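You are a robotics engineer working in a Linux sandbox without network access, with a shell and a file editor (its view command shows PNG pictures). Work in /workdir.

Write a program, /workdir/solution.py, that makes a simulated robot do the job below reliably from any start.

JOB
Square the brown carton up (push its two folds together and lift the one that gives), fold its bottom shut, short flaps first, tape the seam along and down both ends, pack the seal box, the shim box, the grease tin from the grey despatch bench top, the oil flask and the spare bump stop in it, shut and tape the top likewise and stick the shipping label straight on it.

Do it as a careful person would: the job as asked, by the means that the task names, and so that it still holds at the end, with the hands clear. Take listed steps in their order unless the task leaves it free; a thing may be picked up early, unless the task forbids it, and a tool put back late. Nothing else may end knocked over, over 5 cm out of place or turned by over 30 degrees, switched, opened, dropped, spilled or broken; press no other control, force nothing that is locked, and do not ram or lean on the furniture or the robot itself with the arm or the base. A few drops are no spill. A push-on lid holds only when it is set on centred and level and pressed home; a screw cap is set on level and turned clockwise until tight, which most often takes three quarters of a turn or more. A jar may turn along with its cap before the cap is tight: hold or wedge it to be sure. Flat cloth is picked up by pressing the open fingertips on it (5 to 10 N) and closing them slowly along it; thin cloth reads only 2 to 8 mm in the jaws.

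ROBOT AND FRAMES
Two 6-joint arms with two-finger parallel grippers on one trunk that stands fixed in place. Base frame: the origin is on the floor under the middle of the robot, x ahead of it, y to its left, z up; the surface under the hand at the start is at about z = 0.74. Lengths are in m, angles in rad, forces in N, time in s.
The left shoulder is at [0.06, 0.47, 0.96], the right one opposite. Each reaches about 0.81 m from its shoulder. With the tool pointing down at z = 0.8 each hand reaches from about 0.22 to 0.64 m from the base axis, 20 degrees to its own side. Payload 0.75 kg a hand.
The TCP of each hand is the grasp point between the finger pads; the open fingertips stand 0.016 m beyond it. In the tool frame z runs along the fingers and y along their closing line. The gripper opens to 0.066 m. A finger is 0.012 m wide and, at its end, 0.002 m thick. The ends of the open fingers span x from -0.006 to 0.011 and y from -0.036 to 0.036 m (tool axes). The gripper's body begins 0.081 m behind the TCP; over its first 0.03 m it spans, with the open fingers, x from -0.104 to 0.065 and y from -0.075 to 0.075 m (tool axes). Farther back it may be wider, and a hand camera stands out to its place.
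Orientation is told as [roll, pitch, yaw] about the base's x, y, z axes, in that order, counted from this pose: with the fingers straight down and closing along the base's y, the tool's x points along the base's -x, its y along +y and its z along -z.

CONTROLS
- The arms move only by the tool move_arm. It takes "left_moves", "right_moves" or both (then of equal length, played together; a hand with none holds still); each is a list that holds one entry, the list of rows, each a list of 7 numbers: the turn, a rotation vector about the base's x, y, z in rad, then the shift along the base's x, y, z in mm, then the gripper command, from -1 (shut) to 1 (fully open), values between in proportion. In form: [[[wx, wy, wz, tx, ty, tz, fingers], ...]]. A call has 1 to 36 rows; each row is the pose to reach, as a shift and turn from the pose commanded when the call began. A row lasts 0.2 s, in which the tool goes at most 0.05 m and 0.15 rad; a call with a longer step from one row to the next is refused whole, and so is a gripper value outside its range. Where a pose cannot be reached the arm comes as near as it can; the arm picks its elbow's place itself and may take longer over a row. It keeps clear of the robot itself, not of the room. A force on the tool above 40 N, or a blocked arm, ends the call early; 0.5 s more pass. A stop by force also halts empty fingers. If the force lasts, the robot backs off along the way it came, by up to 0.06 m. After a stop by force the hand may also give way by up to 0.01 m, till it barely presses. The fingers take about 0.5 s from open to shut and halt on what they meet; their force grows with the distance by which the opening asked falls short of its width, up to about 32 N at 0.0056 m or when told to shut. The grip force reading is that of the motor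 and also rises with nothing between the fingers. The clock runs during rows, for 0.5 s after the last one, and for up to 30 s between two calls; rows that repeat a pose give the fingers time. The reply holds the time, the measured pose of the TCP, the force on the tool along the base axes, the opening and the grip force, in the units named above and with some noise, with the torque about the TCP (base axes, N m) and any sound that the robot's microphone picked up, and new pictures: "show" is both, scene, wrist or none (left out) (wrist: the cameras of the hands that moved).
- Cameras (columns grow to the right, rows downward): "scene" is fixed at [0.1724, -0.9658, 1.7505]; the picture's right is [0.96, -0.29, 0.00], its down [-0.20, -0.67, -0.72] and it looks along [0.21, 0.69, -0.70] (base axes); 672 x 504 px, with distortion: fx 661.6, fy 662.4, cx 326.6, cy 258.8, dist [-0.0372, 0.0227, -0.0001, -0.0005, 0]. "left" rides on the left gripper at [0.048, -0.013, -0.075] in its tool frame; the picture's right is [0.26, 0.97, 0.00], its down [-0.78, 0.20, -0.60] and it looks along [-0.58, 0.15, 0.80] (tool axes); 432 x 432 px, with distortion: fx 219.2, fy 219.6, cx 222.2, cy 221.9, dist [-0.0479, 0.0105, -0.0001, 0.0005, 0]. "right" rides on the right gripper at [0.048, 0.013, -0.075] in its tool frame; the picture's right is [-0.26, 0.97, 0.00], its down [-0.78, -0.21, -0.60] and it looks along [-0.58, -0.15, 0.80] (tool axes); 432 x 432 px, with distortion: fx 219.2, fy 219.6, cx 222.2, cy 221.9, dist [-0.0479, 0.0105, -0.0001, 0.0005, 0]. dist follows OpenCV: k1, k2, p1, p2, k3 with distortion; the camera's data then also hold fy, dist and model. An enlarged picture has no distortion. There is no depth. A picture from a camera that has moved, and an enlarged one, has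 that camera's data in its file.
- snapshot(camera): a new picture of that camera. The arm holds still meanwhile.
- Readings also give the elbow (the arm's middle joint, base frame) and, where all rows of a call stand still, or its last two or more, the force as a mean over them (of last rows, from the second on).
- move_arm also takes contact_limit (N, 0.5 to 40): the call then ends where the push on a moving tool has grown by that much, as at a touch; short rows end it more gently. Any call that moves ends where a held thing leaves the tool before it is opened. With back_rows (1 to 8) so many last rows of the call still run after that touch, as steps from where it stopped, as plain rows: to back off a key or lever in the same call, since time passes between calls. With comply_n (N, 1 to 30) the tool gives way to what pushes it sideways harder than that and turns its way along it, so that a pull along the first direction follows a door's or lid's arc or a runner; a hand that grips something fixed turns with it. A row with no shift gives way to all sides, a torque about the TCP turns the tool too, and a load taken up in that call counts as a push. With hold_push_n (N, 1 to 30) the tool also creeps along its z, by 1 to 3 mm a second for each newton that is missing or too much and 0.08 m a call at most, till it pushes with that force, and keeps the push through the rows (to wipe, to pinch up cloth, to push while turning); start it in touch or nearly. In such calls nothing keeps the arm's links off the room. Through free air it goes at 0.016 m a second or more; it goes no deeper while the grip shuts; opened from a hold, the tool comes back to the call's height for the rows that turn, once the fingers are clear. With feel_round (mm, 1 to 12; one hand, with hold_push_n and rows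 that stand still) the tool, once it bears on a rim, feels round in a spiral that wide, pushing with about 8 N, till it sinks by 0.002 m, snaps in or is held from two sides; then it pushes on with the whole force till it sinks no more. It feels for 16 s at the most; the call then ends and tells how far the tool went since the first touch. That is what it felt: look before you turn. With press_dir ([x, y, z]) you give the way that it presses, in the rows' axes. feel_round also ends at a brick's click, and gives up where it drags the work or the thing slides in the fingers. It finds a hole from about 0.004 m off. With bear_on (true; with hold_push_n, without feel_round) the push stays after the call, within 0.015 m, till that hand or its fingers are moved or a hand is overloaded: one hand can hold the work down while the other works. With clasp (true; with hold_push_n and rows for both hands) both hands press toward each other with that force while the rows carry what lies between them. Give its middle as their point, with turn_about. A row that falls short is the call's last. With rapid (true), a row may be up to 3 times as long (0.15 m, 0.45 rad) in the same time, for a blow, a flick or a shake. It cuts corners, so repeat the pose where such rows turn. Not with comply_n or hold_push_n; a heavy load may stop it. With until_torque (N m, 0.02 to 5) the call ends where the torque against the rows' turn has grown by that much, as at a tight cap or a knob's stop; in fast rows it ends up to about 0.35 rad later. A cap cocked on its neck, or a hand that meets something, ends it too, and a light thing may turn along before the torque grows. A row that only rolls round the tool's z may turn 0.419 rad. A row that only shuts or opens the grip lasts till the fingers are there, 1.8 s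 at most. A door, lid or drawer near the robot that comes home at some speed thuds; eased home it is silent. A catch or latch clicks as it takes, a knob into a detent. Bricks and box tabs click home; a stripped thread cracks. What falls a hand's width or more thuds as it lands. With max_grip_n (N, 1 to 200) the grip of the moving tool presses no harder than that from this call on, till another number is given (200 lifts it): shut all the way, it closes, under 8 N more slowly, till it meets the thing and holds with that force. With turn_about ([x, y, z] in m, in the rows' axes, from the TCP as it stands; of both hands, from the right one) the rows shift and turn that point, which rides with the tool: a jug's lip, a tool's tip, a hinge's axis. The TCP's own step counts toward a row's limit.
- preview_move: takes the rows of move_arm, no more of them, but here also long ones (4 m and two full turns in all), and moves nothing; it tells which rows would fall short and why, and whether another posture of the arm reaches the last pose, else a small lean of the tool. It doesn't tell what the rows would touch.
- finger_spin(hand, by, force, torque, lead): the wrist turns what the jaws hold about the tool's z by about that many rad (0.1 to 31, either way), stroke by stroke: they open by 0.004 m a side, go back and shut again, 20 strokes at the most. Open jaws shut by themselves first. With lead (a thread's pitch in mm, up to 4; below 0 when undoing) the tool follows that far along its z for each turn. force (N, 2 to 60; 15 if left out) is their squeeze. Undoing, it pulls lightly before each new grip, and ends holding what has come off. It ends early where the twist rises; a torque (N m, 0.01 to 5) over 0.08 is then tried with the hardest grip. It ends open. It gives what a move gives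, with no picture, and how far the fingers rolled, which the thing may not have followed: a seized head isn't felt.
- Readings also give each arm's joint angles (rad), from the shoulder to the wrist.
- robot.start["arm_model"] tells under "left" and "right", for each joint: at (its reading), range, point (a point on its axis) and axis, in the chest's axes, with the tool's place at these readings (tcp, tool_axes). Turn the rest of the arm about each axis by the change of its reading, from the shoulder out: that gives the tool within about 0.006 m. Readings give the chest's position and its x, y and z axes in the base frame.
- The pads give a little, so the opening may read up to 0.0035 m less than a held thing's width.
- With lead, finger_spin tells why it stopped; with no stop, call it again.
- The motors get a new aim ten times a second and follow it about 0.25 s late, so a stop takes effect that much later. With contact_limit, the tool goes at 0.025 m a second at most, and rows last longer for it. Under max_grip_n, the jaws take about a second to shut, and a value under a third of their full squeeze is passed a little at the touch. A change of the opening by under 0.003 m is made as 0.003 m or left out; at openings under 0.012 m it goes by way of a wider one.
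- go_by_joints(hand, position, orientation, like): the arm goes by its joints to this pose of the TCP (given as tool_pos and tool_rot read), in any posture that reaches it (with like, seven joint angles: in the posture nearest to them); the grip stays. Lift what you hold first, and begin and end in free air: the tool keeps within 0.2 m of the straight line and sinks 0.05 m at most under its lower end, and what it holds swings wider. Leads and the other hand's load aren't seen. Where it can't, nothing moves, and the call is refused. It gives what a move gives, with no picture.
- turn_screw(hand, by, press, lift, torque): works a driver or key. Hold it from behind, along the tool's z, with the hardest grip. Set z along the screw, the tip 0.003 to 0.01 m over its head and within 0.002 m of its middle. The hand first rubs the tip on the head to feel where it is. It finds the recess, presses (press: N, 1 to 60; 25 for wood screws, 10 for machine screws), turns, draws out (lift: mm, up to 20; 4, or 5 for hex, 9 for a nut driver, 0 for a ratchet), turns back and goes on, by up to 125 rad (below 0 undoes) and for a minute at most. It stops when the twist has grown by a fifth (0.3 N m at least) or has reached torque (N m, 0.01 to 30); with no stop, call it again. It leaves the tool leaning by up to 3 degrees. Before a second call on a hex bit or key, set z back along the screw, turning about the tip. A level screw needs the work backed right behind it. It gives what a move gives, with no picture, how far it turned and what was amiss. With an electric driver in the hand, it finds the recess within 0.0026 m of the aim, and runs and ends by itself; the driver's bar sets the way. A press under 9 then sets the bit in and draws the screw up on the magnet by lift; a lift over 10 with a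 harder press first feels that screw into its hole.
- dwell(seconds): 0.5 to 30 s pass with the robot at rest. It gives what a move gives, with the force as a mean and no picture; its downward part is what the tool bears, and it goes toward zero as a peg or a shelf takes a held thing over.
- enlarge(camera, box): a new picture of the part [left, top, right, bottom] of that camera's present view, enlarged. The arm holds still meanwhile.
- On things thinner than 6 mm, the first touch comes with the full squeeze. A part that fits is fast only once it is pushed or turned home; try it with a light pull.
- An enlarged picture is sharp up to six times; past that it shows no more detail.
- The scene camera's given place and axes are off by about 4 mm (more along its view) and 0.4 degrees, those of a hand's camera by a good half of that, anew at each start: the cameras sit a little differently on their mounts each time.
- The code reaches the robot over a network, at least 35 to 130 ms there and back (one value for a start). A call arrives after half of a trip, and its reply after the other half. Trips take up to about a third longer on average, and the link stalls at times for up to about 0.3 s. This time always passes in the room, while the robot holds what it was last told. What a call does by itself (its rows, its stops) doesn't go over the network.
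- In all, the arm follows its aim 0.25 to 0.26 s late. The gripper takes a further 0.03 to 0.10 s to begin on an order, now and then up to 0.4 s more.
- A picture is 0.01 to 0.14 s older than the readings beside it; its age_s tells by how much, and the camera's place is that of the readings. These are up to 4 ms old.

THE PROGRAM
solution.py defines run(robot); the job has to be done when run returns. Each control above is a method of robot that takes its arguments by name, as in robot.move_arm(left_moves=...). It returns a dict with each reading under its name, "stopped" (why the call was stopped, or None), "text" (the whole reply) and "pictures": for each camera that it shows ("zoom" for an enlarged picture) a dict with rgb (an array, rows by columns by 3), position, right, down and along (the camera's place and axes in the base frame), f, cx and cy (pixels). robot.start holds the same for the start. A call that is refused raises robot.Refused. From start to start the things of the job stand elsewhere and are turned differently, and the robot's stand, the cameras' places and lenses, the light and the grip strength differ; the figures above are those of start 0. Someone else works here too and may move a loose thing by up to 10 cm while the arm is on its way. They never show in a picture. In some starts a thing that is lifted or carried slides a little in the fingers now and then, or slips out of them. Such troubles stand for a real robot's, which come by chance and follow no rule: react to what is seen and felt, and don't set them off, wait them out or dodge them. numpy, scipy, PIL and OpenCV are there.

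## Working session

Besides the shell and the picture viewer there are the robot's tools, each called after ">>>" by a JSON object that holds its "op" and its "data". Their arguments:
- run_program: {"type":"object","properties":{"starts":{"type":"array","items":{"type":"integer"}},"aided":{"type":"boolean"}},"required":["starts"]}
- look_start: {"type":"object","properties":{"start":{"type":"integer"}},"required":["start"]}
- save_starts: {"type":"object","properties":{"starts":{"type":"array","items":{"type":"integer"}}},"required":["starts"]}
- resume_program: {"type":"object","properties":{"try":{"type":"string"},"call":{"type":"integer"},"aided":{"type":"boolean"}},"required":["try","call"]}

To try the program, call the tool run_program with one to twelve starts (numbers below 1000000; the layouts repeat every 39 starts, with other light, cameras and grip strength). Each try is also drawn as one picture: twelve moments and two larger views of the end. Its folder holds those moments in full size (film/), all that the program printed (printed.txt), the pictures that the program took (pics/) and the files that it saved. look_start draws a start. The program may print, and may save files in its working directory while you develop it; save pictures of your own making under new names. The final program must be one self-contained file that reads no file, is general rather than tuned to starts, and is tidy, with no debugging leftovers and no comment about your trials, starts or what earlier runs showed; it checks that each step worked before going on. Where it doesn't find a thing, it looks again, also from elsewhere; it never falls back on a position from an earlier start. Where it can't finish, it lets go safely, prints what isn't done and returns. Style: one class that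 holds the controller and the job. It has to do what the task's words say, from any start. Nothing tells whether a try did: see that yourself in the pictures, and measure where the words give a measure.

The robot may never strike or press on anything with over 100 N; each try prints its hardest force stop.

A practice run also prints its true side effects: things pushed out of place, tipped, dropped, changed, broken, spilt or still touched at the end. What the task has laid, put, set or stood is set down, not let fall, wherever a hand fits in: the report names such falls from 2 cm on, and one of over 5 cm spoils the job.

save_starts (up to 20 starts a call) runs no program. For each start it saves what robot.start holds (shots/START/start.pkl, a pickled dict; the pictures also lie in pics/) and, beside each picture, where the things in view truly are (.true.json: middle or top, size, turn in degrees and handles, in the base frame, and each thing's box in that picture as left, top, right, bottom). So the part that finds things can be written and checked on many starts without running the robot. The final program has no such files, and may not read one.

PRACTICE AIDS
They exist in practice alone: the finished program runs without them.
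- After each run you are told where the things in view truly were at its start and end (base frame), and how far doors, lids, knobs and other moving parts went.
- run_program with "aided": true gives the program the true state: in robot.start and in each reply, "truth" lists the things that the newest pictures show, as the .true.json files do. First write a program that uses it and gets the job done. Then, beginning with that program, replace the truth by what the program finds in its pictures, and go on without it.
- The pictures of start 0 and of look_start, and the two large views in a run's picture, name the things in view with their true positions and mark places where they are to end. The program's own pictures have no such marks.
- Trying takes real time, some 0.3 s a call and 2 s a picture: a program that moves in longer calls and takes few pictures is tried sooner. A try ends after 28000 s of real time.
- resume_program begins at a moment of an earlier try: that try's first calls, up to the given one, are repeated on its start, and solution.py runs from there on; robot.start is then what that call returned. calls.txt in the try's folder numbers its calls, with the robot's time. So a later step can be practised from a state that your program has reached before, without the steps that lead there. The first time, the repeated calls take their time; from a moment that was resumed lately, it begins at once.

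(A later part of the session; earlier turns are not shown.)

```bash
cd /workdir && cat src/a_poses.py
```

```text
# ---------------------------------------------------------------- poses of the hands at work


def at_left_fold(fold, x, z, dip):
    """The left fingertips on the bench as a stop for the flat carton's left fold."""
    return fold @ tip_pose([x - 0.006 * np.sin(dip), 0, z + 0.006 * np.cos(dip)], slope(X, dip), X)


def at_right_fold(fold, corner, gap, lift=0.0):
    """The right fingertips against the right fold, which has risen with the walls."""
    spot = [LENGTH + WIDTH * np.cos(corner) + gap + 0.005, 0, WIDTH * np.sin(corner) + lift + 0.0015]
    return fold @ tip_pose(spot, slope(-X, 74 * DEG), -Z)


def hooked(fold, corner, push=0.0, lift=0.0):
    """The right hand with one finger on either side of the risen fold."""
    dip = 68 * DEG
    x = LENGTH + WIDTH * np.cos(corner) - 0.066 / np.sin(dip) - push
    spot = np.array([x, 0, 2 * CARD + WIDTH * np.sin(corner) + lift])
    return fold @ tip_pose(spot + 0.033 * np.array([np.sin(dip), 0, -np.cos(dip)]), slope(-X, dip), -Y)


def on_blank(hand, folds, x):
    """The way of an open hand that rides on the flat carton, x from its left fold."""

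    def way(across):
        riding = tip_pose([x, 0, 0.015], slope([SIDE[hand], across, 0], 68 * DEG), -Z)
        return [leaned(hand, fold @ riding) for fold in folds]

    return way(easiest(hand, way, (0.6, 0, -0.6, -1.5)))


def at_end_wall(hand, carton, spot, tilt, gap=0.0, roll=1):
    """Open fingertips on the hand's own end wall, in line with a spot inside the carton."""
    reach = LENGTH / 2 + CARD + gap + 0.006 * abs(np.sin(tilt))
    return carton @ tip_pose(spot - SIDE[hand] * reach * X, slope(SIDE[hand] * X, tilt), -roll * Z)


def standing_up(tube, place):
    """The way of the lying carton through the air on to its far flaps at a place."""
    way, start = [tube], tube @ pose(axes=rot(-X * np.pi / 2))
    for angle in np.linspace(0, np.pi / 2, 7):
        frame = blend(start, place, angle / (np.pi / 2)) @ pose(axes=rot(X * (np.pi / 2 - angle)))
        frame[2, 3] = TABLE + (WIDTH / 2 + CARD) * np.cos(angle) + ON_FLAPS * np.sin(angle)
        way.append(shifted(frame, 0.02 * Z))
    return way + [frame]


def turning_over(start, end):
    """The way of the carton from its open flaps onto its shut end, rolling in the air."""
    middle = at_height(end, 0.185)
    rolled = round(np.arctan2(start[2, 1], start[2, 2]) / (np.pi / 2)) * 90
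    way = [start, shifted(start, 0.02 * Z)]
    way += [middle @ pose(axes=rot(X * roll * DEG)) for roll in range(rolled, 181, 18)]
    end = end @ pose(axes=rot(X * np.pi))
    return way + [blend(way[-1], shifted(end, 0.015 * Z), share) for share in (0.33, 0.67, 1)] + [end]


def on_flap(side, angle, radius, lean, press=0.0):
    """A spot on the outer face of an upper flap (0 to 3), and a tool's z and x there."""
    out, short = heading((side - 1) * np.pi / 2), side % 2
    z, x = -np.sin(lean) * out - np.cos(lean) * Z, np.sin(lean) * Z - np.cos(lean) * out
    run, face = np.cos(angle) * Z - np.sin(angle) * out, np.cos(angle) * out + np.sin(angle) * Z
    crease = out * (LENGTH if short else WIDTH) / 2 + Z * CREASE[short]
    return crease + radius * run + face * (CARD + 0.006 * abs(x @ face) - press), z, x


def round_flap(hand, carton, angle=0.0, back=0.0):
    """The hand round its own end of the upright long flap that is nearer to the robot."""
    spot = on_flap(0, angle, 0.04, 0, CARD / 2)[0] - 0.09 * SIDE[hand] * X
    return carton @ tip_pose(spot, rot(-X * angle) @ slope(SIDE[hand] * X, 58 * DEG), -Z) @ pose(-back * Z)


def on_lid(hand, carton):
    """An open hand on top of the shut carton."""
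    x, towards = {"left": (-0.106, -5), "right": (0.098, 155)}[hand]
    return leaned(hand, carton @ tip_pose([x, 0, ON_END + 0.003], slope(heading(towards * DEG), 65 * DEG), -Z))


def inside_long_flap(hand, carton, degrees, rise=0.0):
    """The shut left hand against the inner face of the nearer long flap, the right hand against the farther one."""
    apart, radius = np.interp(degrees, [5, 25, 50], [0, 0.02, 0.03]), np.interp(degrees, [30, 65], [0.066, 0.082])
    spot = on_flap(1 - SIDE[hand], degrees * DEG, radius, 0, CARD + 0.005)[0] + [-apart * SIDE[hand], 0, rise]
    dip = np.interp(degrees, [25, 50], [68, 48]) * DEG
    return leaned(hand, carton @ tip_pose(spot, slope(SIDE[hand] * X, dip), -Z))


def on_short_flap(hand, carton, angles, press=0.0):
    """The shut hand's way on its short flap, tilted so that its rail slips in between the long flaps."""

    def way(roll, angles=(0, 90, 158), press=0.0):
        frames, tilt = [], rot(X * 25 * DEG)
        for degrees in angles:
            radius, lean = np.interp(degrees, [100, 150], [0.058, 0.066]), np.interp(degrees, [105, 150], [18, 0]) * DEG
            spot, z, x = on_flap(2 + SIDE[hand], degrees * DEG, radius, lean, press)
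            frames.append(carton @ tip_pose(spot + 0.035 * Y, tilt @ z, tilt @ rot(z * roll * DEG) @ x))
        return frames

    return way(easiest(hand, way, (0, 25, -25, 40, -40)), angles, press)


def bending(side, carton, degrees, rest):
    """The force that bends an upper flap so far from the angle at which it rests."""
    face = np.cos(degrees * DEG) * heading((side - 1) * np.pi / 2) + np.sin(degrees * DEG) * Z
    return -np.interp(degrees - rest, [0, 12, 40], [0, 2.4, 3.8]) * carton[:3, :3] @ face


def on_long_flap(hand, carton, degrees, press=0.0):
    """The shut right hand on its long flap; the open left hand on its own, and at last astride the seam."""
    angle = degrees * DEG
    if hand == "right":
        spot, z, _ = on_flap(0, angle, 0.056, 12 * DEG, press + 0.004 * np.cos(angle))
        return carton @ tip_pose(spot + 0.005 * X, rot(Y * 25 * DEG) @ z, -X)
    roll = rot(-X * np.interp(degrees, [0, 55, 90], [5, 25, 0]) * DEG)
    spot = on_flap(2, angle, 0.054, 0, press)[0] - 0.006 * np.cos(angle) * np.array([0, np.cos(angle), np.sin(angle)])
    return carton @ pose(spot - 0.026 * X - 0.033 * roll[:, 1], roll @ axes(slope(X, 53 * DEG), -Z)) @ pose(-FINGERTIP)


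def beside_seam(carton, press):
    """The left hand on the shut carton, clear of the tape gun's track."""
    return carton @ tip_pose([-0.03, 0.064, ON_END + 0.003 - press], slope(-Y, 55 * DEG), -Y)


def gun_frame(carton, x, z, dip):
    """The tape gun in the seam's plane with its roller at x, z of the carton, pointing along the seam and dipping."""
    return carton @ pose([x, 0, z], axes(-Y, slope(X, dip * DEG))) @ pose(-ROLLER)


def gun_grasp(lean, tilt=0):
    """The tool across the handle, in the tape gun's frame; it leans back and tilts sideways (degrees)."""
    return pose([-0.042, -0.0165, 0.025], rot(X * tilt * DEG) @ axes(slope(X, (90 - lean) * DEG), X))


def raising(place, grasp):
    """The tool's way as it raises the gun's handle until the gun hangs at its lean in the fingers, and on up."""
    frame, pivot = place @ grasp, (GUN_LEAN + 5) * DEG - np.arcsin(grasp[0, 2])
    way = [shifted(frame, place[:3, :3] @ [1 - np.cos(angle), 0, np.sin(angle)] * 0.19)
           for angle in np.linspace(0, pivot, 4)]
    return way + [leaned("right", shifted(way[-1], 0.05 * Z))]


def hand_axes(lean, tilt):
    """A tool that points down, leans back about its closing line and tilts sideways (degrees)."""
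    return rot(X * tilt * DEG) @ axes(slope(X, (90 - lean) * DEG), -X)


def into_slot(carton, name, held=None):
    """The way of the tool down to an item's place in the carton, for an item held at that frame of the tool.

    The hand is tilted and weaves, so that its fingers and the two ends of its rail pass the flaps' edges in turn.
    """
    (x, y, z), lean = SLOTS[name]
    turn, half = hand_axes(lean, 24 * np.sign(y)), np.array(THINGS[name][:3]) * [1, 1, 0.5]
    held = pose(FINGERTIP, hand_axes(lean, 0).T) @ pose(-half[2] * Z) if held is None else held
    middle = turn @ apply(held, half[2] * Z)
    end = np.array([x - middle[0], y - turn[1] @ FINGERTIP, z - CREASE[1] + half @ [0, 0.4, 0.91] - middle[2]])
    rail = ON_FLAPS + 0.083 * turn[2, 2]
    weave = [(-0.01, ON_FLAPS + 0.06), (-0.01, ON_FLAPS + 0.015), (0.011, rail + 0.058), (0.011, rail + 0.022),
             (-0.011, rail + 0.002), (-0.011, rail - 0.036), (0, end[2] + 0.008), (0, end[2])]
    return [carton @ pose([end[0], end[1] + aside * np.sign(y), max(height, end[2])], turn) for aside, height in weave]


def pinching(frame, point, dip, swing):
    """A hand with one finger under and one over a sheet that slopes by dip, swung aside in that plane (degrees)."""
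    return frame @ pose(point, axes(slope(X, dip * DEG), Y) @ rot(Y * swing * DEG)) @ pose(-FINGERTIP)


def peeling(label, swing):
    """The left hand's way to the label's edge that overhangs the feeder, and up from there."""
    stations = [(-0.085, 0.075), (-0.045, 0.075), (-0.055, 0.095), (-0.075, 0.155)]
    return [pinching(label, [x, 0, z], 20, swing) for x, z in stations]


def laying(carton, swing):
    """The left hand's way down to the carton with the drooping label, and away from it."""
    stations = [(-0.029, 0.095), (-0.029, 0.06), (-0.037, 0.04), (-0.044, 0.02), (-0.047, 0.008),
                (-0.073, 0.014), (-0.13, 0.06)]
    return [pinching(carton, [x, LABEL_Y, ON_END + z], 25, swing) for x, z in stations]


def dabbing(carton, x, y, z):
    """The shut right hand over a spot of the label."""
    return carton @ tip_pose([x, LABEL_Y + y, ON_END + z], slope([-0.3, 1, 0], 65 * DEG), X)


# ---------------------------------------------------------------- the room that the work needs


def sweep(poses, points):
    """Middles and radii of balls that cover these hand poses and carton points, and the arms' least margin."""
    middles, radii, least = [np.reshape(points, (-1, 3))], [np.zeros(np.size(points) // 3)], np.inf
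    for hand, frame in poses:
        joints, margin = joints_for(hand, frame)
        balls = arm_balls(hand, joints)
        middles, radii, least = middles + [balls[0]], radii + [balls[1]], min(least, margin)
    return np.concatenate(middles), np.concatenate(radii), least


def clasps(frame, spot, tilt):
    return [(hand, at_end_wall(hand, frame, spot, tilt * DEG, 0.025, -1)) for hand in SIDE]


def joined(*needs):
    middles, radii, margins = zip(*needs)
    return np.concatenate(middles), np.concatenate(radii), min(margins)


def overbending(fold):
    """The room for pushing the walls over, in which the carton drifts a little, and for clasping it afterwards."""
    fold = fold @ pose([-0.016, 0.007, 0])
    poses = [("left", at_left_fold(fold, 0.016, 0, 51 * DEG)), ("right", hooked(fold, 135 * DEG, -0.02))]
    points = [carton_points(lying(fold, corner), corner) for corner in np.array([90, 115, 138]) * DEG]
    return sweep(poses + clasps(lying(fold, np.pi / 2), STANDING_SPOT, 0), points)


def squaring(fold, slide):
    poses = [("left", at_left_fold(fold, -0.01, 0, dip * DEG)) for dip in (51, 62)]
    poses += [("right", at_right_fold(fold, 0, 0.012)), ("right", hooked(fold, 20 * DEG, -0.02))]
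    points = [carton_points(lying(fold, corner), corner) for corner in np.array([2, 80]) * DEG]
    return joined(sweep(poses, points), overbending(fold @ pose(slide * X)))


def taping(place):
    poses, held, low = [], gun_grasp(GUN_LEAN), at_height(place, ON_END)
    for carton in (low, at_height(place, ON_FLAPS)):
        poses += [(hand, round_flap(hand, carton)) for hand in SIDE]
        poses += [(hand, on_long_flap(hand, carton, degrees)) for hand in SIDE for degrees in (0, 55, 90)]
        poses += [("left", beside_seam(carton, 0)), ("right", gun_frame(carton, 0.14, 0, 90) @ held)]
        poses += [("right", gun_frame(carton, x, z, dip) @ held)
                  for x, z, dip in ((0.14, 0.1, 90), (-0.145, 0.06, 35), (-0.14, 0, 35), (-0.16, 0, 56))]
    gun = [apply(gun_frame(low, x, 0, dip), GUN_BALLS[:, :3] + [0.02, 0.04, 0]) for x, dip in ((0.14, 90), (-0.16, 56))]
    return sweep(poses, np.concatenate([carton_points(low, flaps=np.r_[OPEN, SHUT]), *gun]))


def packing(place):
    low, high = at_height(place, ON_END), at_height(place, ON_FLAPS)
    poses = [("left", frame) for name in SLOTS for frame in into_slot(low, name)[3::4]]
    poses += [(hand, frame) for hand in SIDE for carton in (low, high)
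              for frame in on_short_flap(hand, carton, (0, 150))]
    way = turning_over(low, low)
    poses += clasps(high, STANDING_SPOT, 8) + clasps(way[-1], TURNING_SPOT, -25) + clasps(way[7], TURNING_SPOT, 0)
    return sweep(poses, carton_points(low, flaps=np.r_[OPEN, SHUT]))


def labelling(label, swing, place):
    """The room for labelling; its margin also counts the gap between the carton and the hand that peels the label."""
    shut = np.r_[SHUT, SHUT]
    middles, radii, at_feeder = sweep([("left", frame) for frame in peeling(label, swing)], [])
    gap = (block_gap(carton_block(place, np.pi / 2, shut), middles) - radii).min()
    poses = [("left", frame) for frame in laying(place, swing)]
    poses += [("right", dabbing(place, x, 0, 0)) for x in (-0.044, 0.04)]
    middles, radii, least = sweep(poses, carton_points(place, flaps=shut))
    return middles, radii, min(least, at_feeder, 9 * gap)
```

```bash
cd /workdir && cat src/c_motion.py; cat dev/j.py
```

```text
class Packer:
    """Moves the two arms, looks through the cameras and does the job."""

    def __init__(self, robot):
        self.robot = robot
        self.state = dict(robot.start)
        self.errors = {camera: np.zeros(18) for camera in CAMERAS}
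        self.way = {hand: np.zeros(6) for hand in SIDE}
        self.grip = {hand: 1.0 for hand in SIDE}
        self.goal = {hand: self.tool(hand) for hand in SIDE}
        self.aim, self.command, self.places, self.held = {}, {}, {}, {}
        self.upset = self.barred = self.jammed = False
        self.blocks = {"bench": (pose([0.7, 0, 0.37]), [0.48, 2, 0.37]),
                       "stand": (pose([-0.2, 0, 0.415]), [0.383, 0.61, 0.415]),
                       "board": board(pose([0.53, -0.15, TABLE]), 0.45),
                       "unseen": (pose([0.45, -0.2, TABLE]), [0.3, 0.7, 0.085])}
        for hand in SIDE:
            self.blocks[hand + " shoulder"] = pose(shoulder(hand) - 0.04 * Z), [0.055, 0.055, 0.09]
        self.rest_free(SIDE)
        self.mount = {hand: inverse(self.reading(hand)) @ camera_pose(robot.start["pictures"][hand]) for hand in SIDE}
        self.grey = {camera: np.float32([140, 145, 155]) for camera in CAMERAS}

    # ------------------------------------------------------------ readings

    def call(self, name, **arguments):
        try:
            reply = getattr(self.robot, name)(**arguments)
        except self.robot.Refused as refusal:
            self.rest_free(SIDE)
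            raise Trouble(f"a call was refused ({refusal})") from refusal
        self.state.update(reply)
        return reply

    def reading(self, hand):
        turn = Rotation.from_euler("xyz", self.state[hand + "_tool_rot"]).as_matrix()
        return pose(self.state[hand + "_tool_pos"], turn @ TOOL_DOWN)

    def joints(self, hand):
        return joints_for(hand, self.reading(hand))[0]

    def tool(self, hand):
        """Where the tool truly is."""
        return true_pose(hand, self.errors[hand], self.joints(hand))

    def posture(self, hand, frame, near=np.zeros(6)):
        """Joint readings at which the tool is truly at frame, and their margin."""
        errors = self.errors[hand]
        joints, margin = joints_for(hand, inverse(arm_foot(hand, errors)) @ frame, near)
        return joints - errors[:6], margin

    def solve(self, hand, frame, near):
        joints, margin = self.posture(hand, frame, near)
        if margin < -0.1:
            raise Trouble(f"the {hand} arm cannot reach {frame[:3, 3].round(2)}")
        return joints

    # ------------------------------------------------------------ moving

    def rest_free(self, hands):
        """These hands touch nothing, so their readings tell where their commands lie."""
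        for hand in hands:
            self.aim[hand] = self.joints(hand)
            self.command[hand] = forward(hand, self.aim[hand] + lag(hand, self.aim[hand], self.way[hand]))

    def play(self, rows, grip, **options):
        """Sends the arms through rows of joint angles."""
        self.grip.update(grip or {})
        for first in range(0, len(next(iter(rows.values()))), 36):
            moves = {}
            for hand in rows:
                start, steps = self.command[hand], []
                for joints in rows[hand][first:first + 36]:
                    self.way[hand] = np.clip(self.way[hand] + (joints - self.aim[hand]) / 0.002, -1, 1)
                    step = difference(self.command[hand], forward(hand, joints + lag(hand, joints, self.way[hand])))
                    step /= max(1, np.linalg.norm(step[:3]) / 0.049, np.linalg.norm(step[3:]) / 0.148)
                    self.aim[hand], self.command[hand] = joints, nudged(self.command[hand], step)
                    step = difference(start, self.command[hand])
                    steps.append(np.r_[step[3:], 1000 * step[:3], self.grip[hand]].tolist())
                moves[hand + "_moves"] = [steps]
            reply = self.call("move_arm", **moves, **options)
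            if reply["stopped"]:
                for hand in SIDE:
                    self.aim[hand], self.command[hand] = self.joints(hand), self.reading(hand)
                    self.goal[hand] = self.tool(hand)
                raise Trouble(f"a move was stopped ({reply['stopped']})")
            self.rest_free([hand for hand in rows if f"{hand} hand out of reach" in reply["text"]])

    def move(self, speed=0.15, spin=0.6, grip=None, rest=1, free=(), options=None, **paths):
        """Takes each named hand along straight lines through its pose or poses, both in step.

        The hands in free touch nothing at the end.
        """
        paths = {hand: list(np.reshape(path, (-1, 4, 4))) for hand, path in paths.items()}
        legs = max([1] + [len(path) for path in paths.values()])
        for hand in grip or {}:
            paths.setdefault(hand, [self.goal[hand]] * legs)
        times, routes, rows = np.full(legs, 1e-3), {}, {}
        for hand, path in paths.items():
            routes[hand] = [true_pose(hand, self.errors[hand], self.aim[hand])] + path
            steps = np.array([difference(a, b) for a, b in zip(routes[hand], path)])
            times = np.max([times, np.linalg.norm(steps[:, :3], axis=1) / speed,
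                            np.linalg.norm(steps[:, 3:], axis=1) / spin], axis=0)
        clock = np.linspace(0, times.sum(), int(times.sum() / 0.2) + 2)[1:]
        marks = np.r_[np.interp(clock, np.r_[0, np.cumsum(times)], np.arange(legs + 1)), [legs] * rest]
        for hand, route in routes.items():
            joints, rows[hand] = self.aim[hand], []
            for mark in marks:
                leg = min(int(mark), legs - 1)
                joints = self.solve(hand, blend(route[leg], route[leg + 1], mark - leg), joints)
                rows[hand].append(joints)
        self.goal.update({hand: path[-1] for hand, path in paths.items()})
        self.play(rows, grip, **(options or {}))
        self.rest_free(free)

    def swing(self, grip=None, **targets):
        """Takes each named hand through free air by its joints to its pose."""
        ends, count = {}, 1
        self.goal.update(targets)
        for hand, frame in targets.items():
            start, end = self.aim[hand], self.solve(hand, frame, np.zeros(6))
            way = [forward(hand, joints) for joints in np.linspace(start, end, 11)]
            steps = np.array([difference(a, b) for a, b in zip(way, way[1:])])
            count = max(count, 10 * np.linalg.norm(steps[:, :3], axis=1).max() / 0.045,
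                        10 * np.linalg.norm(steps[:, 3:], axis=1).max() / 0.14, np.abs(end - start).max() / 0.2)
            ends[hand] = start, end
        rows = {hand: [*np.linspace(start, end, int(count) + 2)[1:], end] for hand, (start, end) in ends.items()}
        self.play(rows, grip)
        self.rest_free(targets)

    def balls(self, hand, joints):
        """Middles and radii of balls that cover an arm and what it holds."""
        load = []
        if hand in self.held:
            name, frame = self.held[hand]
            load = [[*apply(frame, ball[:3]), ball[3]] for ball in thing_balls(name)]
        middles, radii = arm_balls(hand, joints + self.errors[hand][:6], 0.033 * (self.grip[hand] + 1), load)
        return apply(arm_foot(hand, self.errors[hand]), middles), radii

    def clearance(self, hand, joints, other):
        """The gap between an arm and anything known on the bench or the other arm, at these joint angles of both."""
        middles, radii = self.balls(hand, joints)
        others, sizes = self.balls(OTHER[hand], other)
        gaps = np.linalg.norm(middles[:, None] - others, axis=2).T - sizes[:, None] - 0.02
        return (np.vstack([gaps] + [block_gap(block, middles) for block in self.blocks.values()]) - radii).min()

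    def travel(self, grip=None, margin=0.025, **targets):
        """Takes each named hand straight up, over whatever lies between, and straight down to its pose."""
        starts, ends = {}, {}
        last = {**self.aim, **{hand: self.solve(hand, target, np.zeros(6)) for hand, target in targets.items()}}
        ways = {hand: np.linspace(self.aim[hand], last[hand], 15) for hand in SIDE}
        for hand, target in targets.items():
            best = None
            for up, down in sorted(np.ndindex(6, 6), key=sum):
                start = leaned(hand, shifted(self.goal[hand], 0.05 * up * Z)) if up else self.goal[hand]
                end = leaned(hand, shifted(target, 0.05 * down * Z)) if down else target
                if min(room(hand, [start]) if up else 0, room(hand, [end, target])) < -0.05:
                    continue
                way = np.linspace(self.solve(hand, start, self.aim[hand]), self.solve(hand, end, np.zeros(6)), 15)
                gaps = np.array([self.clearance(hand, *both) for both in zip(way, ways[OTHER[hand]])])
                short = (np.minimum(margin, np.minimum(gaps[0] + RAMP, gaps[-1] + RAMP[::-1])) - gaps).max()
                lack = max(short, 0) + np.maximum(0.01 - gaps[[0, -1]], 0).sum() / 2
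                if best is None or lack < best[0] - 0.001:
                    best = lack, short, start, end, way
                if lack == 0:
                    break
            if best is None or best[1] > margin:
                raise Trouble(f"the {hand} hand has no free way to {target[:3, 3].round(2)}")
            starts[hand], ends[hand], ways[hand] = best[2:]
        if any(starts[hand] is not self.goal[hand] for hand in targets):
            self.move(free=targets, speed=0.2, rest=0, **starts)
        self.swing(grip, **ends)
        if any(ends[hand] is not targets[hand] for hand in targets):
            self.move(free=targets, **targets)

    def offset(self, hand):
        """Where the tool is, counted from its goal."""
        return (self.tool(hand) - self.goal[hand])[:3, 3]

    def settle(self, *hands):
        """Brings hands that touch nothing exactly to their goals."""
        for _ in range(2):
            off = [hand for hand in hands if np.linalg.norm(self.offset(hand)) > 0.002]
            if off:
                self.move(free=off, **{hand: self.goal[hand] for hand in off})

    def back_off(self, hand, distance):
        return leaned(hand, self.goal[hand] @ pose(-distance * Z))

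    def raised(self, hand, height):
        return leaned(hand, shifted(self.goal[hand], height * Z))

    def back_and_up(self, hand, distance, height):
        return [self.back_off(hand, distance), leaned(hand, shifted(self.back_off(hand, distance), height * Z))]

    def span(self):
        """The distance between the two hands' fingertips."""
        return np.linalg.norm(apply(self.tool("left"), FINGERTIP) - apply(self.tool("right"), FINGERTIP))

    def opening(self, hand):
        return self.state[hand + "_opening"]
from lab import *
import traceback,functools
CFG=json.load(open('/workdir/dev/cfg.json'))
TN={'label':'shipping label','tape gun':'red tape gun'}
def where(e): return [f'{x.name}' for x in traceback.extract_tb(e.__traceback__) if '_cls' in x.filename][-5:]
class J(Lab):
    verbose=False
    def call(s,name,**k):
        r=Packer.call(s,name,**k); s.n+=1; s.take(r); s.raw=r
        ex=[l[:200] for l in r['text'].split('\n') if not l.startswith(('time_s','left_','right_','chest','left joints','right joints','taken','stops so')) and name!='enlarge']
        if ex and not r.get('stopped'): s.p('text',*ex)
        if name=='move_arm':
            F={h:np.linalg.norm(r[h+'_force']) for h in SIDE}
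            who=[x.name for x in traceback.extract_stack() if '_cls' in x.filename and x.name not in('move','play','swing','roll','call','<lambda>')][-1]
            if (s.verbose and who!='travel') or max(F.values())>30: s.st(' ',who,f'{s.span():.4f}')
            if who in CFG.get('film',[]): s.film()
            if who in CFG.get('wrist',[]): s.tag=who; s.picture('left'); s.tag=''
        return r
    def move(s,**k):
        who=[x.name for x in traceback.extract_stack() if '_cls' in x.filename and x.name not in('roll',)][-1]
        P={h:np.reshape(k[h],(-1,4,4)) for h in SIDE if h in k}; n=max([1]+[len(p) for p in P.values()]); st=CFG.get('split',{}).get(who)
        if not st or n==1: return super().move(**k)
        for i in range(0,n,st): super().move(**{**k,**{h:p[i:i+st] for h,p in P.items()},'free':k.get('free',()) if i+st>=n else ()})
    def film(s):
        P=s.carton[:3,3]; r=CFG.get('r',.24); keep=dict(s.state); s.truth={}
        if not hasattr(s,'sc'): s.sc={k:v for k,v in s.robot.snapshot(camera='scene')['pictures']['scene'].items() if k not in('rgb','truth')}; s.n+=1
        q=apply(inverse(camera_pose(s.sc)),P); u=q[:2]/q[2]*s.sc['f']+[s.sc['cx'],s.sc['cy']]; w=r/q[2]*s.sc['f']; u=np.clip(u,w,[672-w,504-w])
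        s.call('enlarge',camera='scene',box=[int(a) for a in np.r_[u-w,u+w]]); C,th,f=s.tell('   film',())
        if C is not None: s.p('      tips',*[(apply(inverse(C)@s.tool(h),FINGERTIP)*1e3).round(0) for h in SIDE])
    def locate(s,*a,**k):
        before=s.carton; s.truth={k:v for k,v in s.truth.items() if not any(w in k for w in('wall','flap','carton'))}; s.tag='locate'
        try: super().locate(*a,**k)
        finally:
            C,th,f=s.true_carton(); s.tag=''
            if C is not None:
                if C[:3,2]@s.carton[:3,2]<0: C=C@pose(axes=rot(X*np.pi)); f=f[[6,5,4,7,2,1,0,3]]; th=np.pi-th
                d=difference(C,s.carton)*[1e3,1e3,1e3,57.3,57.3,57.3]; m=difference(before,s.carton)*[1e3,1e3,1e3,57.3,57.3,57.3]
                s.p('locate',s.carton[:2,3],f'{bearing(s.carton[:,0])/DEG:.0f} err',d.round(0)[[0,1,2,5]],'moved',m.round(0)[[0,1,5]],f'th {s.corner/DEG:.0f}/{th/DEG:.0f}',(s.flaps[:4]/DEG).round(0).astype(int),(f/DEG).round(0).astype(int))
        s.p(f'  share {LAST[0]:.2f}')
    def find_near(s,name,views,*a,**k):
        P=super().find_near(name,views,*a,**k); t=s.truth.get(TN.get(name,name))
        if P is None: s.p('find',name,'NONE',t and t['centre'])
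        elif t: s.p('find',name,P[:2,3],f'{bearing(P[:,0])/DEG:.0f} err',((P[:2,3]-t['centre'][:2])*1e3).round(0),f"{wrap(bearing(P[:,0])/DEG-t['yaw']-90*(name=='label'),180):.0f}" if 'tin' not in name and 'bump' not in name else '',f"tilt {t['tilt']}" if t['tilt'] else '')
        return P
    upset=barred=jammed=False
    def note_trouble(s,e):
        s.p('RECOVER',str(e).replace('a move was stopped (stopped in ','').replace('; the commanded pose is now the measured one)','').replace('(the readings are from after the stop)',''),where(e)); s.st(); s.upset=True
        d={k:v for k,v in s.__dict__.items() if k not in NOSAVE}; d['state']={k:v for k,v in s.state.items() if k!='pictures'}; pickle.dump(d,open(f'ck_t{s.n}.pkl','wb'))
        s.count=getattr(s,'count',0)+1
        if CFG.get('fatal') and s.count>=CFG['fatal']: raise KeyboardInterrupt
    def plan(s):
        t=time.time(); super().plan(); f=lambda P:f'({P[0,3]:.2f},{P[1,3]:.2f},{bearing(P[:,0])/DEG:.0f})'
        s.p('plan',f(s.fold_place),f(s.work_place),f(s.pack_place),f'slide {s.slide} t{time.time()-t:.0f} edges {s.near_edge:.2f} {s.left_edge:.2f} fit',[round(s.misfit(w(p),("label","tape gun","board","stand"))*1e3) for w,p in ((partial(squaring,slide=s.slide),s.fold_place),(taping,s.work_place),(packing,s.pack_place))])
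    def set_down(s,hand,place):
        s.p('set_down',hand,s.held[hand][0],place[:2,3]); return super().set_down(hand,place)
    def release(s,hand,*a):
        n=s.held[hand][0]
        if n in SLOTS and not a and 'carton' in s.blocks and s.tool(hand)[2,3]<.85 and s.flaps[4]>1:
            s.truth.pop(n,0); s.call('snapshot',camera='left'); t=s.truth.get(n)
            if t: s.p('DROP',n[:4],f"{(t['centre'][2]-TABLE-.0075-SLOTS[n][0][2]-THINGS[n][2]/2)*1e3:.0f} t{t['tilt']:.0f} e{s.offset(hand)[2]*1e3:.0f}")
        return super().release(hand,*a)
    def gun_true(s,guess):
        t=s.truth['red tape gun']; hb=np.array([.1535,.0625,.029])
        def res(x):
            G=nudged(guess,x); R=G[:3,:3]
            return np.r_[(apply(G,[0,0,.029])-t['centre'])*1e3,(apply(G,[-.094,-.0165,.029])-t['handles'][0])*1e3,np.degrees(np.arccos(np.clip(R[2,2],-1,1)))-t['tilt'],
              np.degrees(wrap(np.arctan2(R[1,0],R[0,0])-DEG*t['yaw']))*np.hypot(R[0,0],R[1,0]),(2*np.abs(R[2])@hb-np.diff(t['foot_top_z'])[0])*500,x[3:]]
        return nudged(guess,least_squares(res,np.zeros(6)).x)
    def gun_note(s,tag):
        if 'red tape gun' in s.fresh:
            G=s.gun_true(s.tool('right')@s.held['right'][1]); g=inverse(G)@s.tool('right')
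            s.p(tag,'gun in hand',(difference(gun_grasp(52),g)*[1e3,1e3,1e3,57.3,57.3,57.3]).round(1)); return inverse(g)
    def sight_gun(s):
        s.tag='gun'
        try: super().sight_gun(); share=LAST[0]
        finally: s.tag=''
        g=inverse(s.held['right'][1]); T=s.tool('right')@s.held['right'][1]; e=''
        if 'red tape gun' in s.truth: G=s.gun_true(T); e=((apply(T,ROLLER)-apply(G,ROLLER))@s.carton[:3,:3]*1e3).round(0),(rotvec(T@inverse(G))@s.carton[:3,:3]/DEG).round(0)
        s.p(f'sight {share:.2f}',(difference(gun_grasp(40),g)*[1e3,1e3,1e3,57.3,57.3,57.3]).round(1),'err',e)
    def roll(s,*st,**k):
        r=super().roll(*st,**k)
        if CFG.get('rolls'): s.p('  roll',np.round(st[-1],3),'->',(r*1e3).round(0),f"o{s.opening('right'):.4f}")
        if CFG.get('rolls',0)>1: s.true_roller()
        return r
    def true_roller(s):
        s.truth={}; s.picture('scene'); C,_,_=s.true_carton()
        if C[2,2]<0: C=C@pose(axes=rot(X*np.pi))
        if C[:3,0]@s.carton[:3,0]<0: C=C@pose(axes=rot(Z*np.pi))
        G=inverse(C)@s.gun_true(s.tool('right')@s.held['right'][1])
        D=inverse(s.carton)@C
        s.p('      true roller',(apply(G,ROLLER)*1e3).round(0),'dip',round(np.degrees(np.arctan2(-G[2,0],G[0,0]))),'axle',(G[:3,2]).round(2),'carton',(D[:3,3]*1e3).round(0),f'{bearing(D[:,0])/DEG:.1f}')
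    def tape_shares(s):
        s.tag='tape'; r=super().tape_shares(); s.tag=''; s.p('tape',r); return r
    def label_turn(s):
        s.tag='label'; r=super().label_turn(); s.tag=''; t=s.truth.get('shipping label'); s.p('label',r,t and (t['centre'],t['yaw'],t['tilt'])); return r
if CFG.get('patch'): exec(compile(open(f"/workdir/dev/{CFG['patch']}.py").read(),'patch_cls','exec'))
def run(robot):
    res=CFG.get('resume'); s=J(robot,resume=res); go=not res; s.verbose=False
    try:
        for name,(_,step,*a) in zip('survey clear square stand short1 bottom turn seal shim grease oil spare short2 top label'.split(),s.steps()):
            if go:
                s.verbose=name in CFG.get('verbose',[]); t=time.time(); s.attempt(step,*a); s.ck(name,f'real {time.time()-t:.0f}')
                if name==CFG.get('stop'): break
            go=go or name==res[1]
        s.withdraw(*SIDE); s.p('END')
    except Trouble as e: s.p('TROUBLE',e,where(e)); s.st()
    except KeyboardInterrupt: pass
    except Exception: s.p(traceback.format_exc()[-1500:])
    s.save()
```

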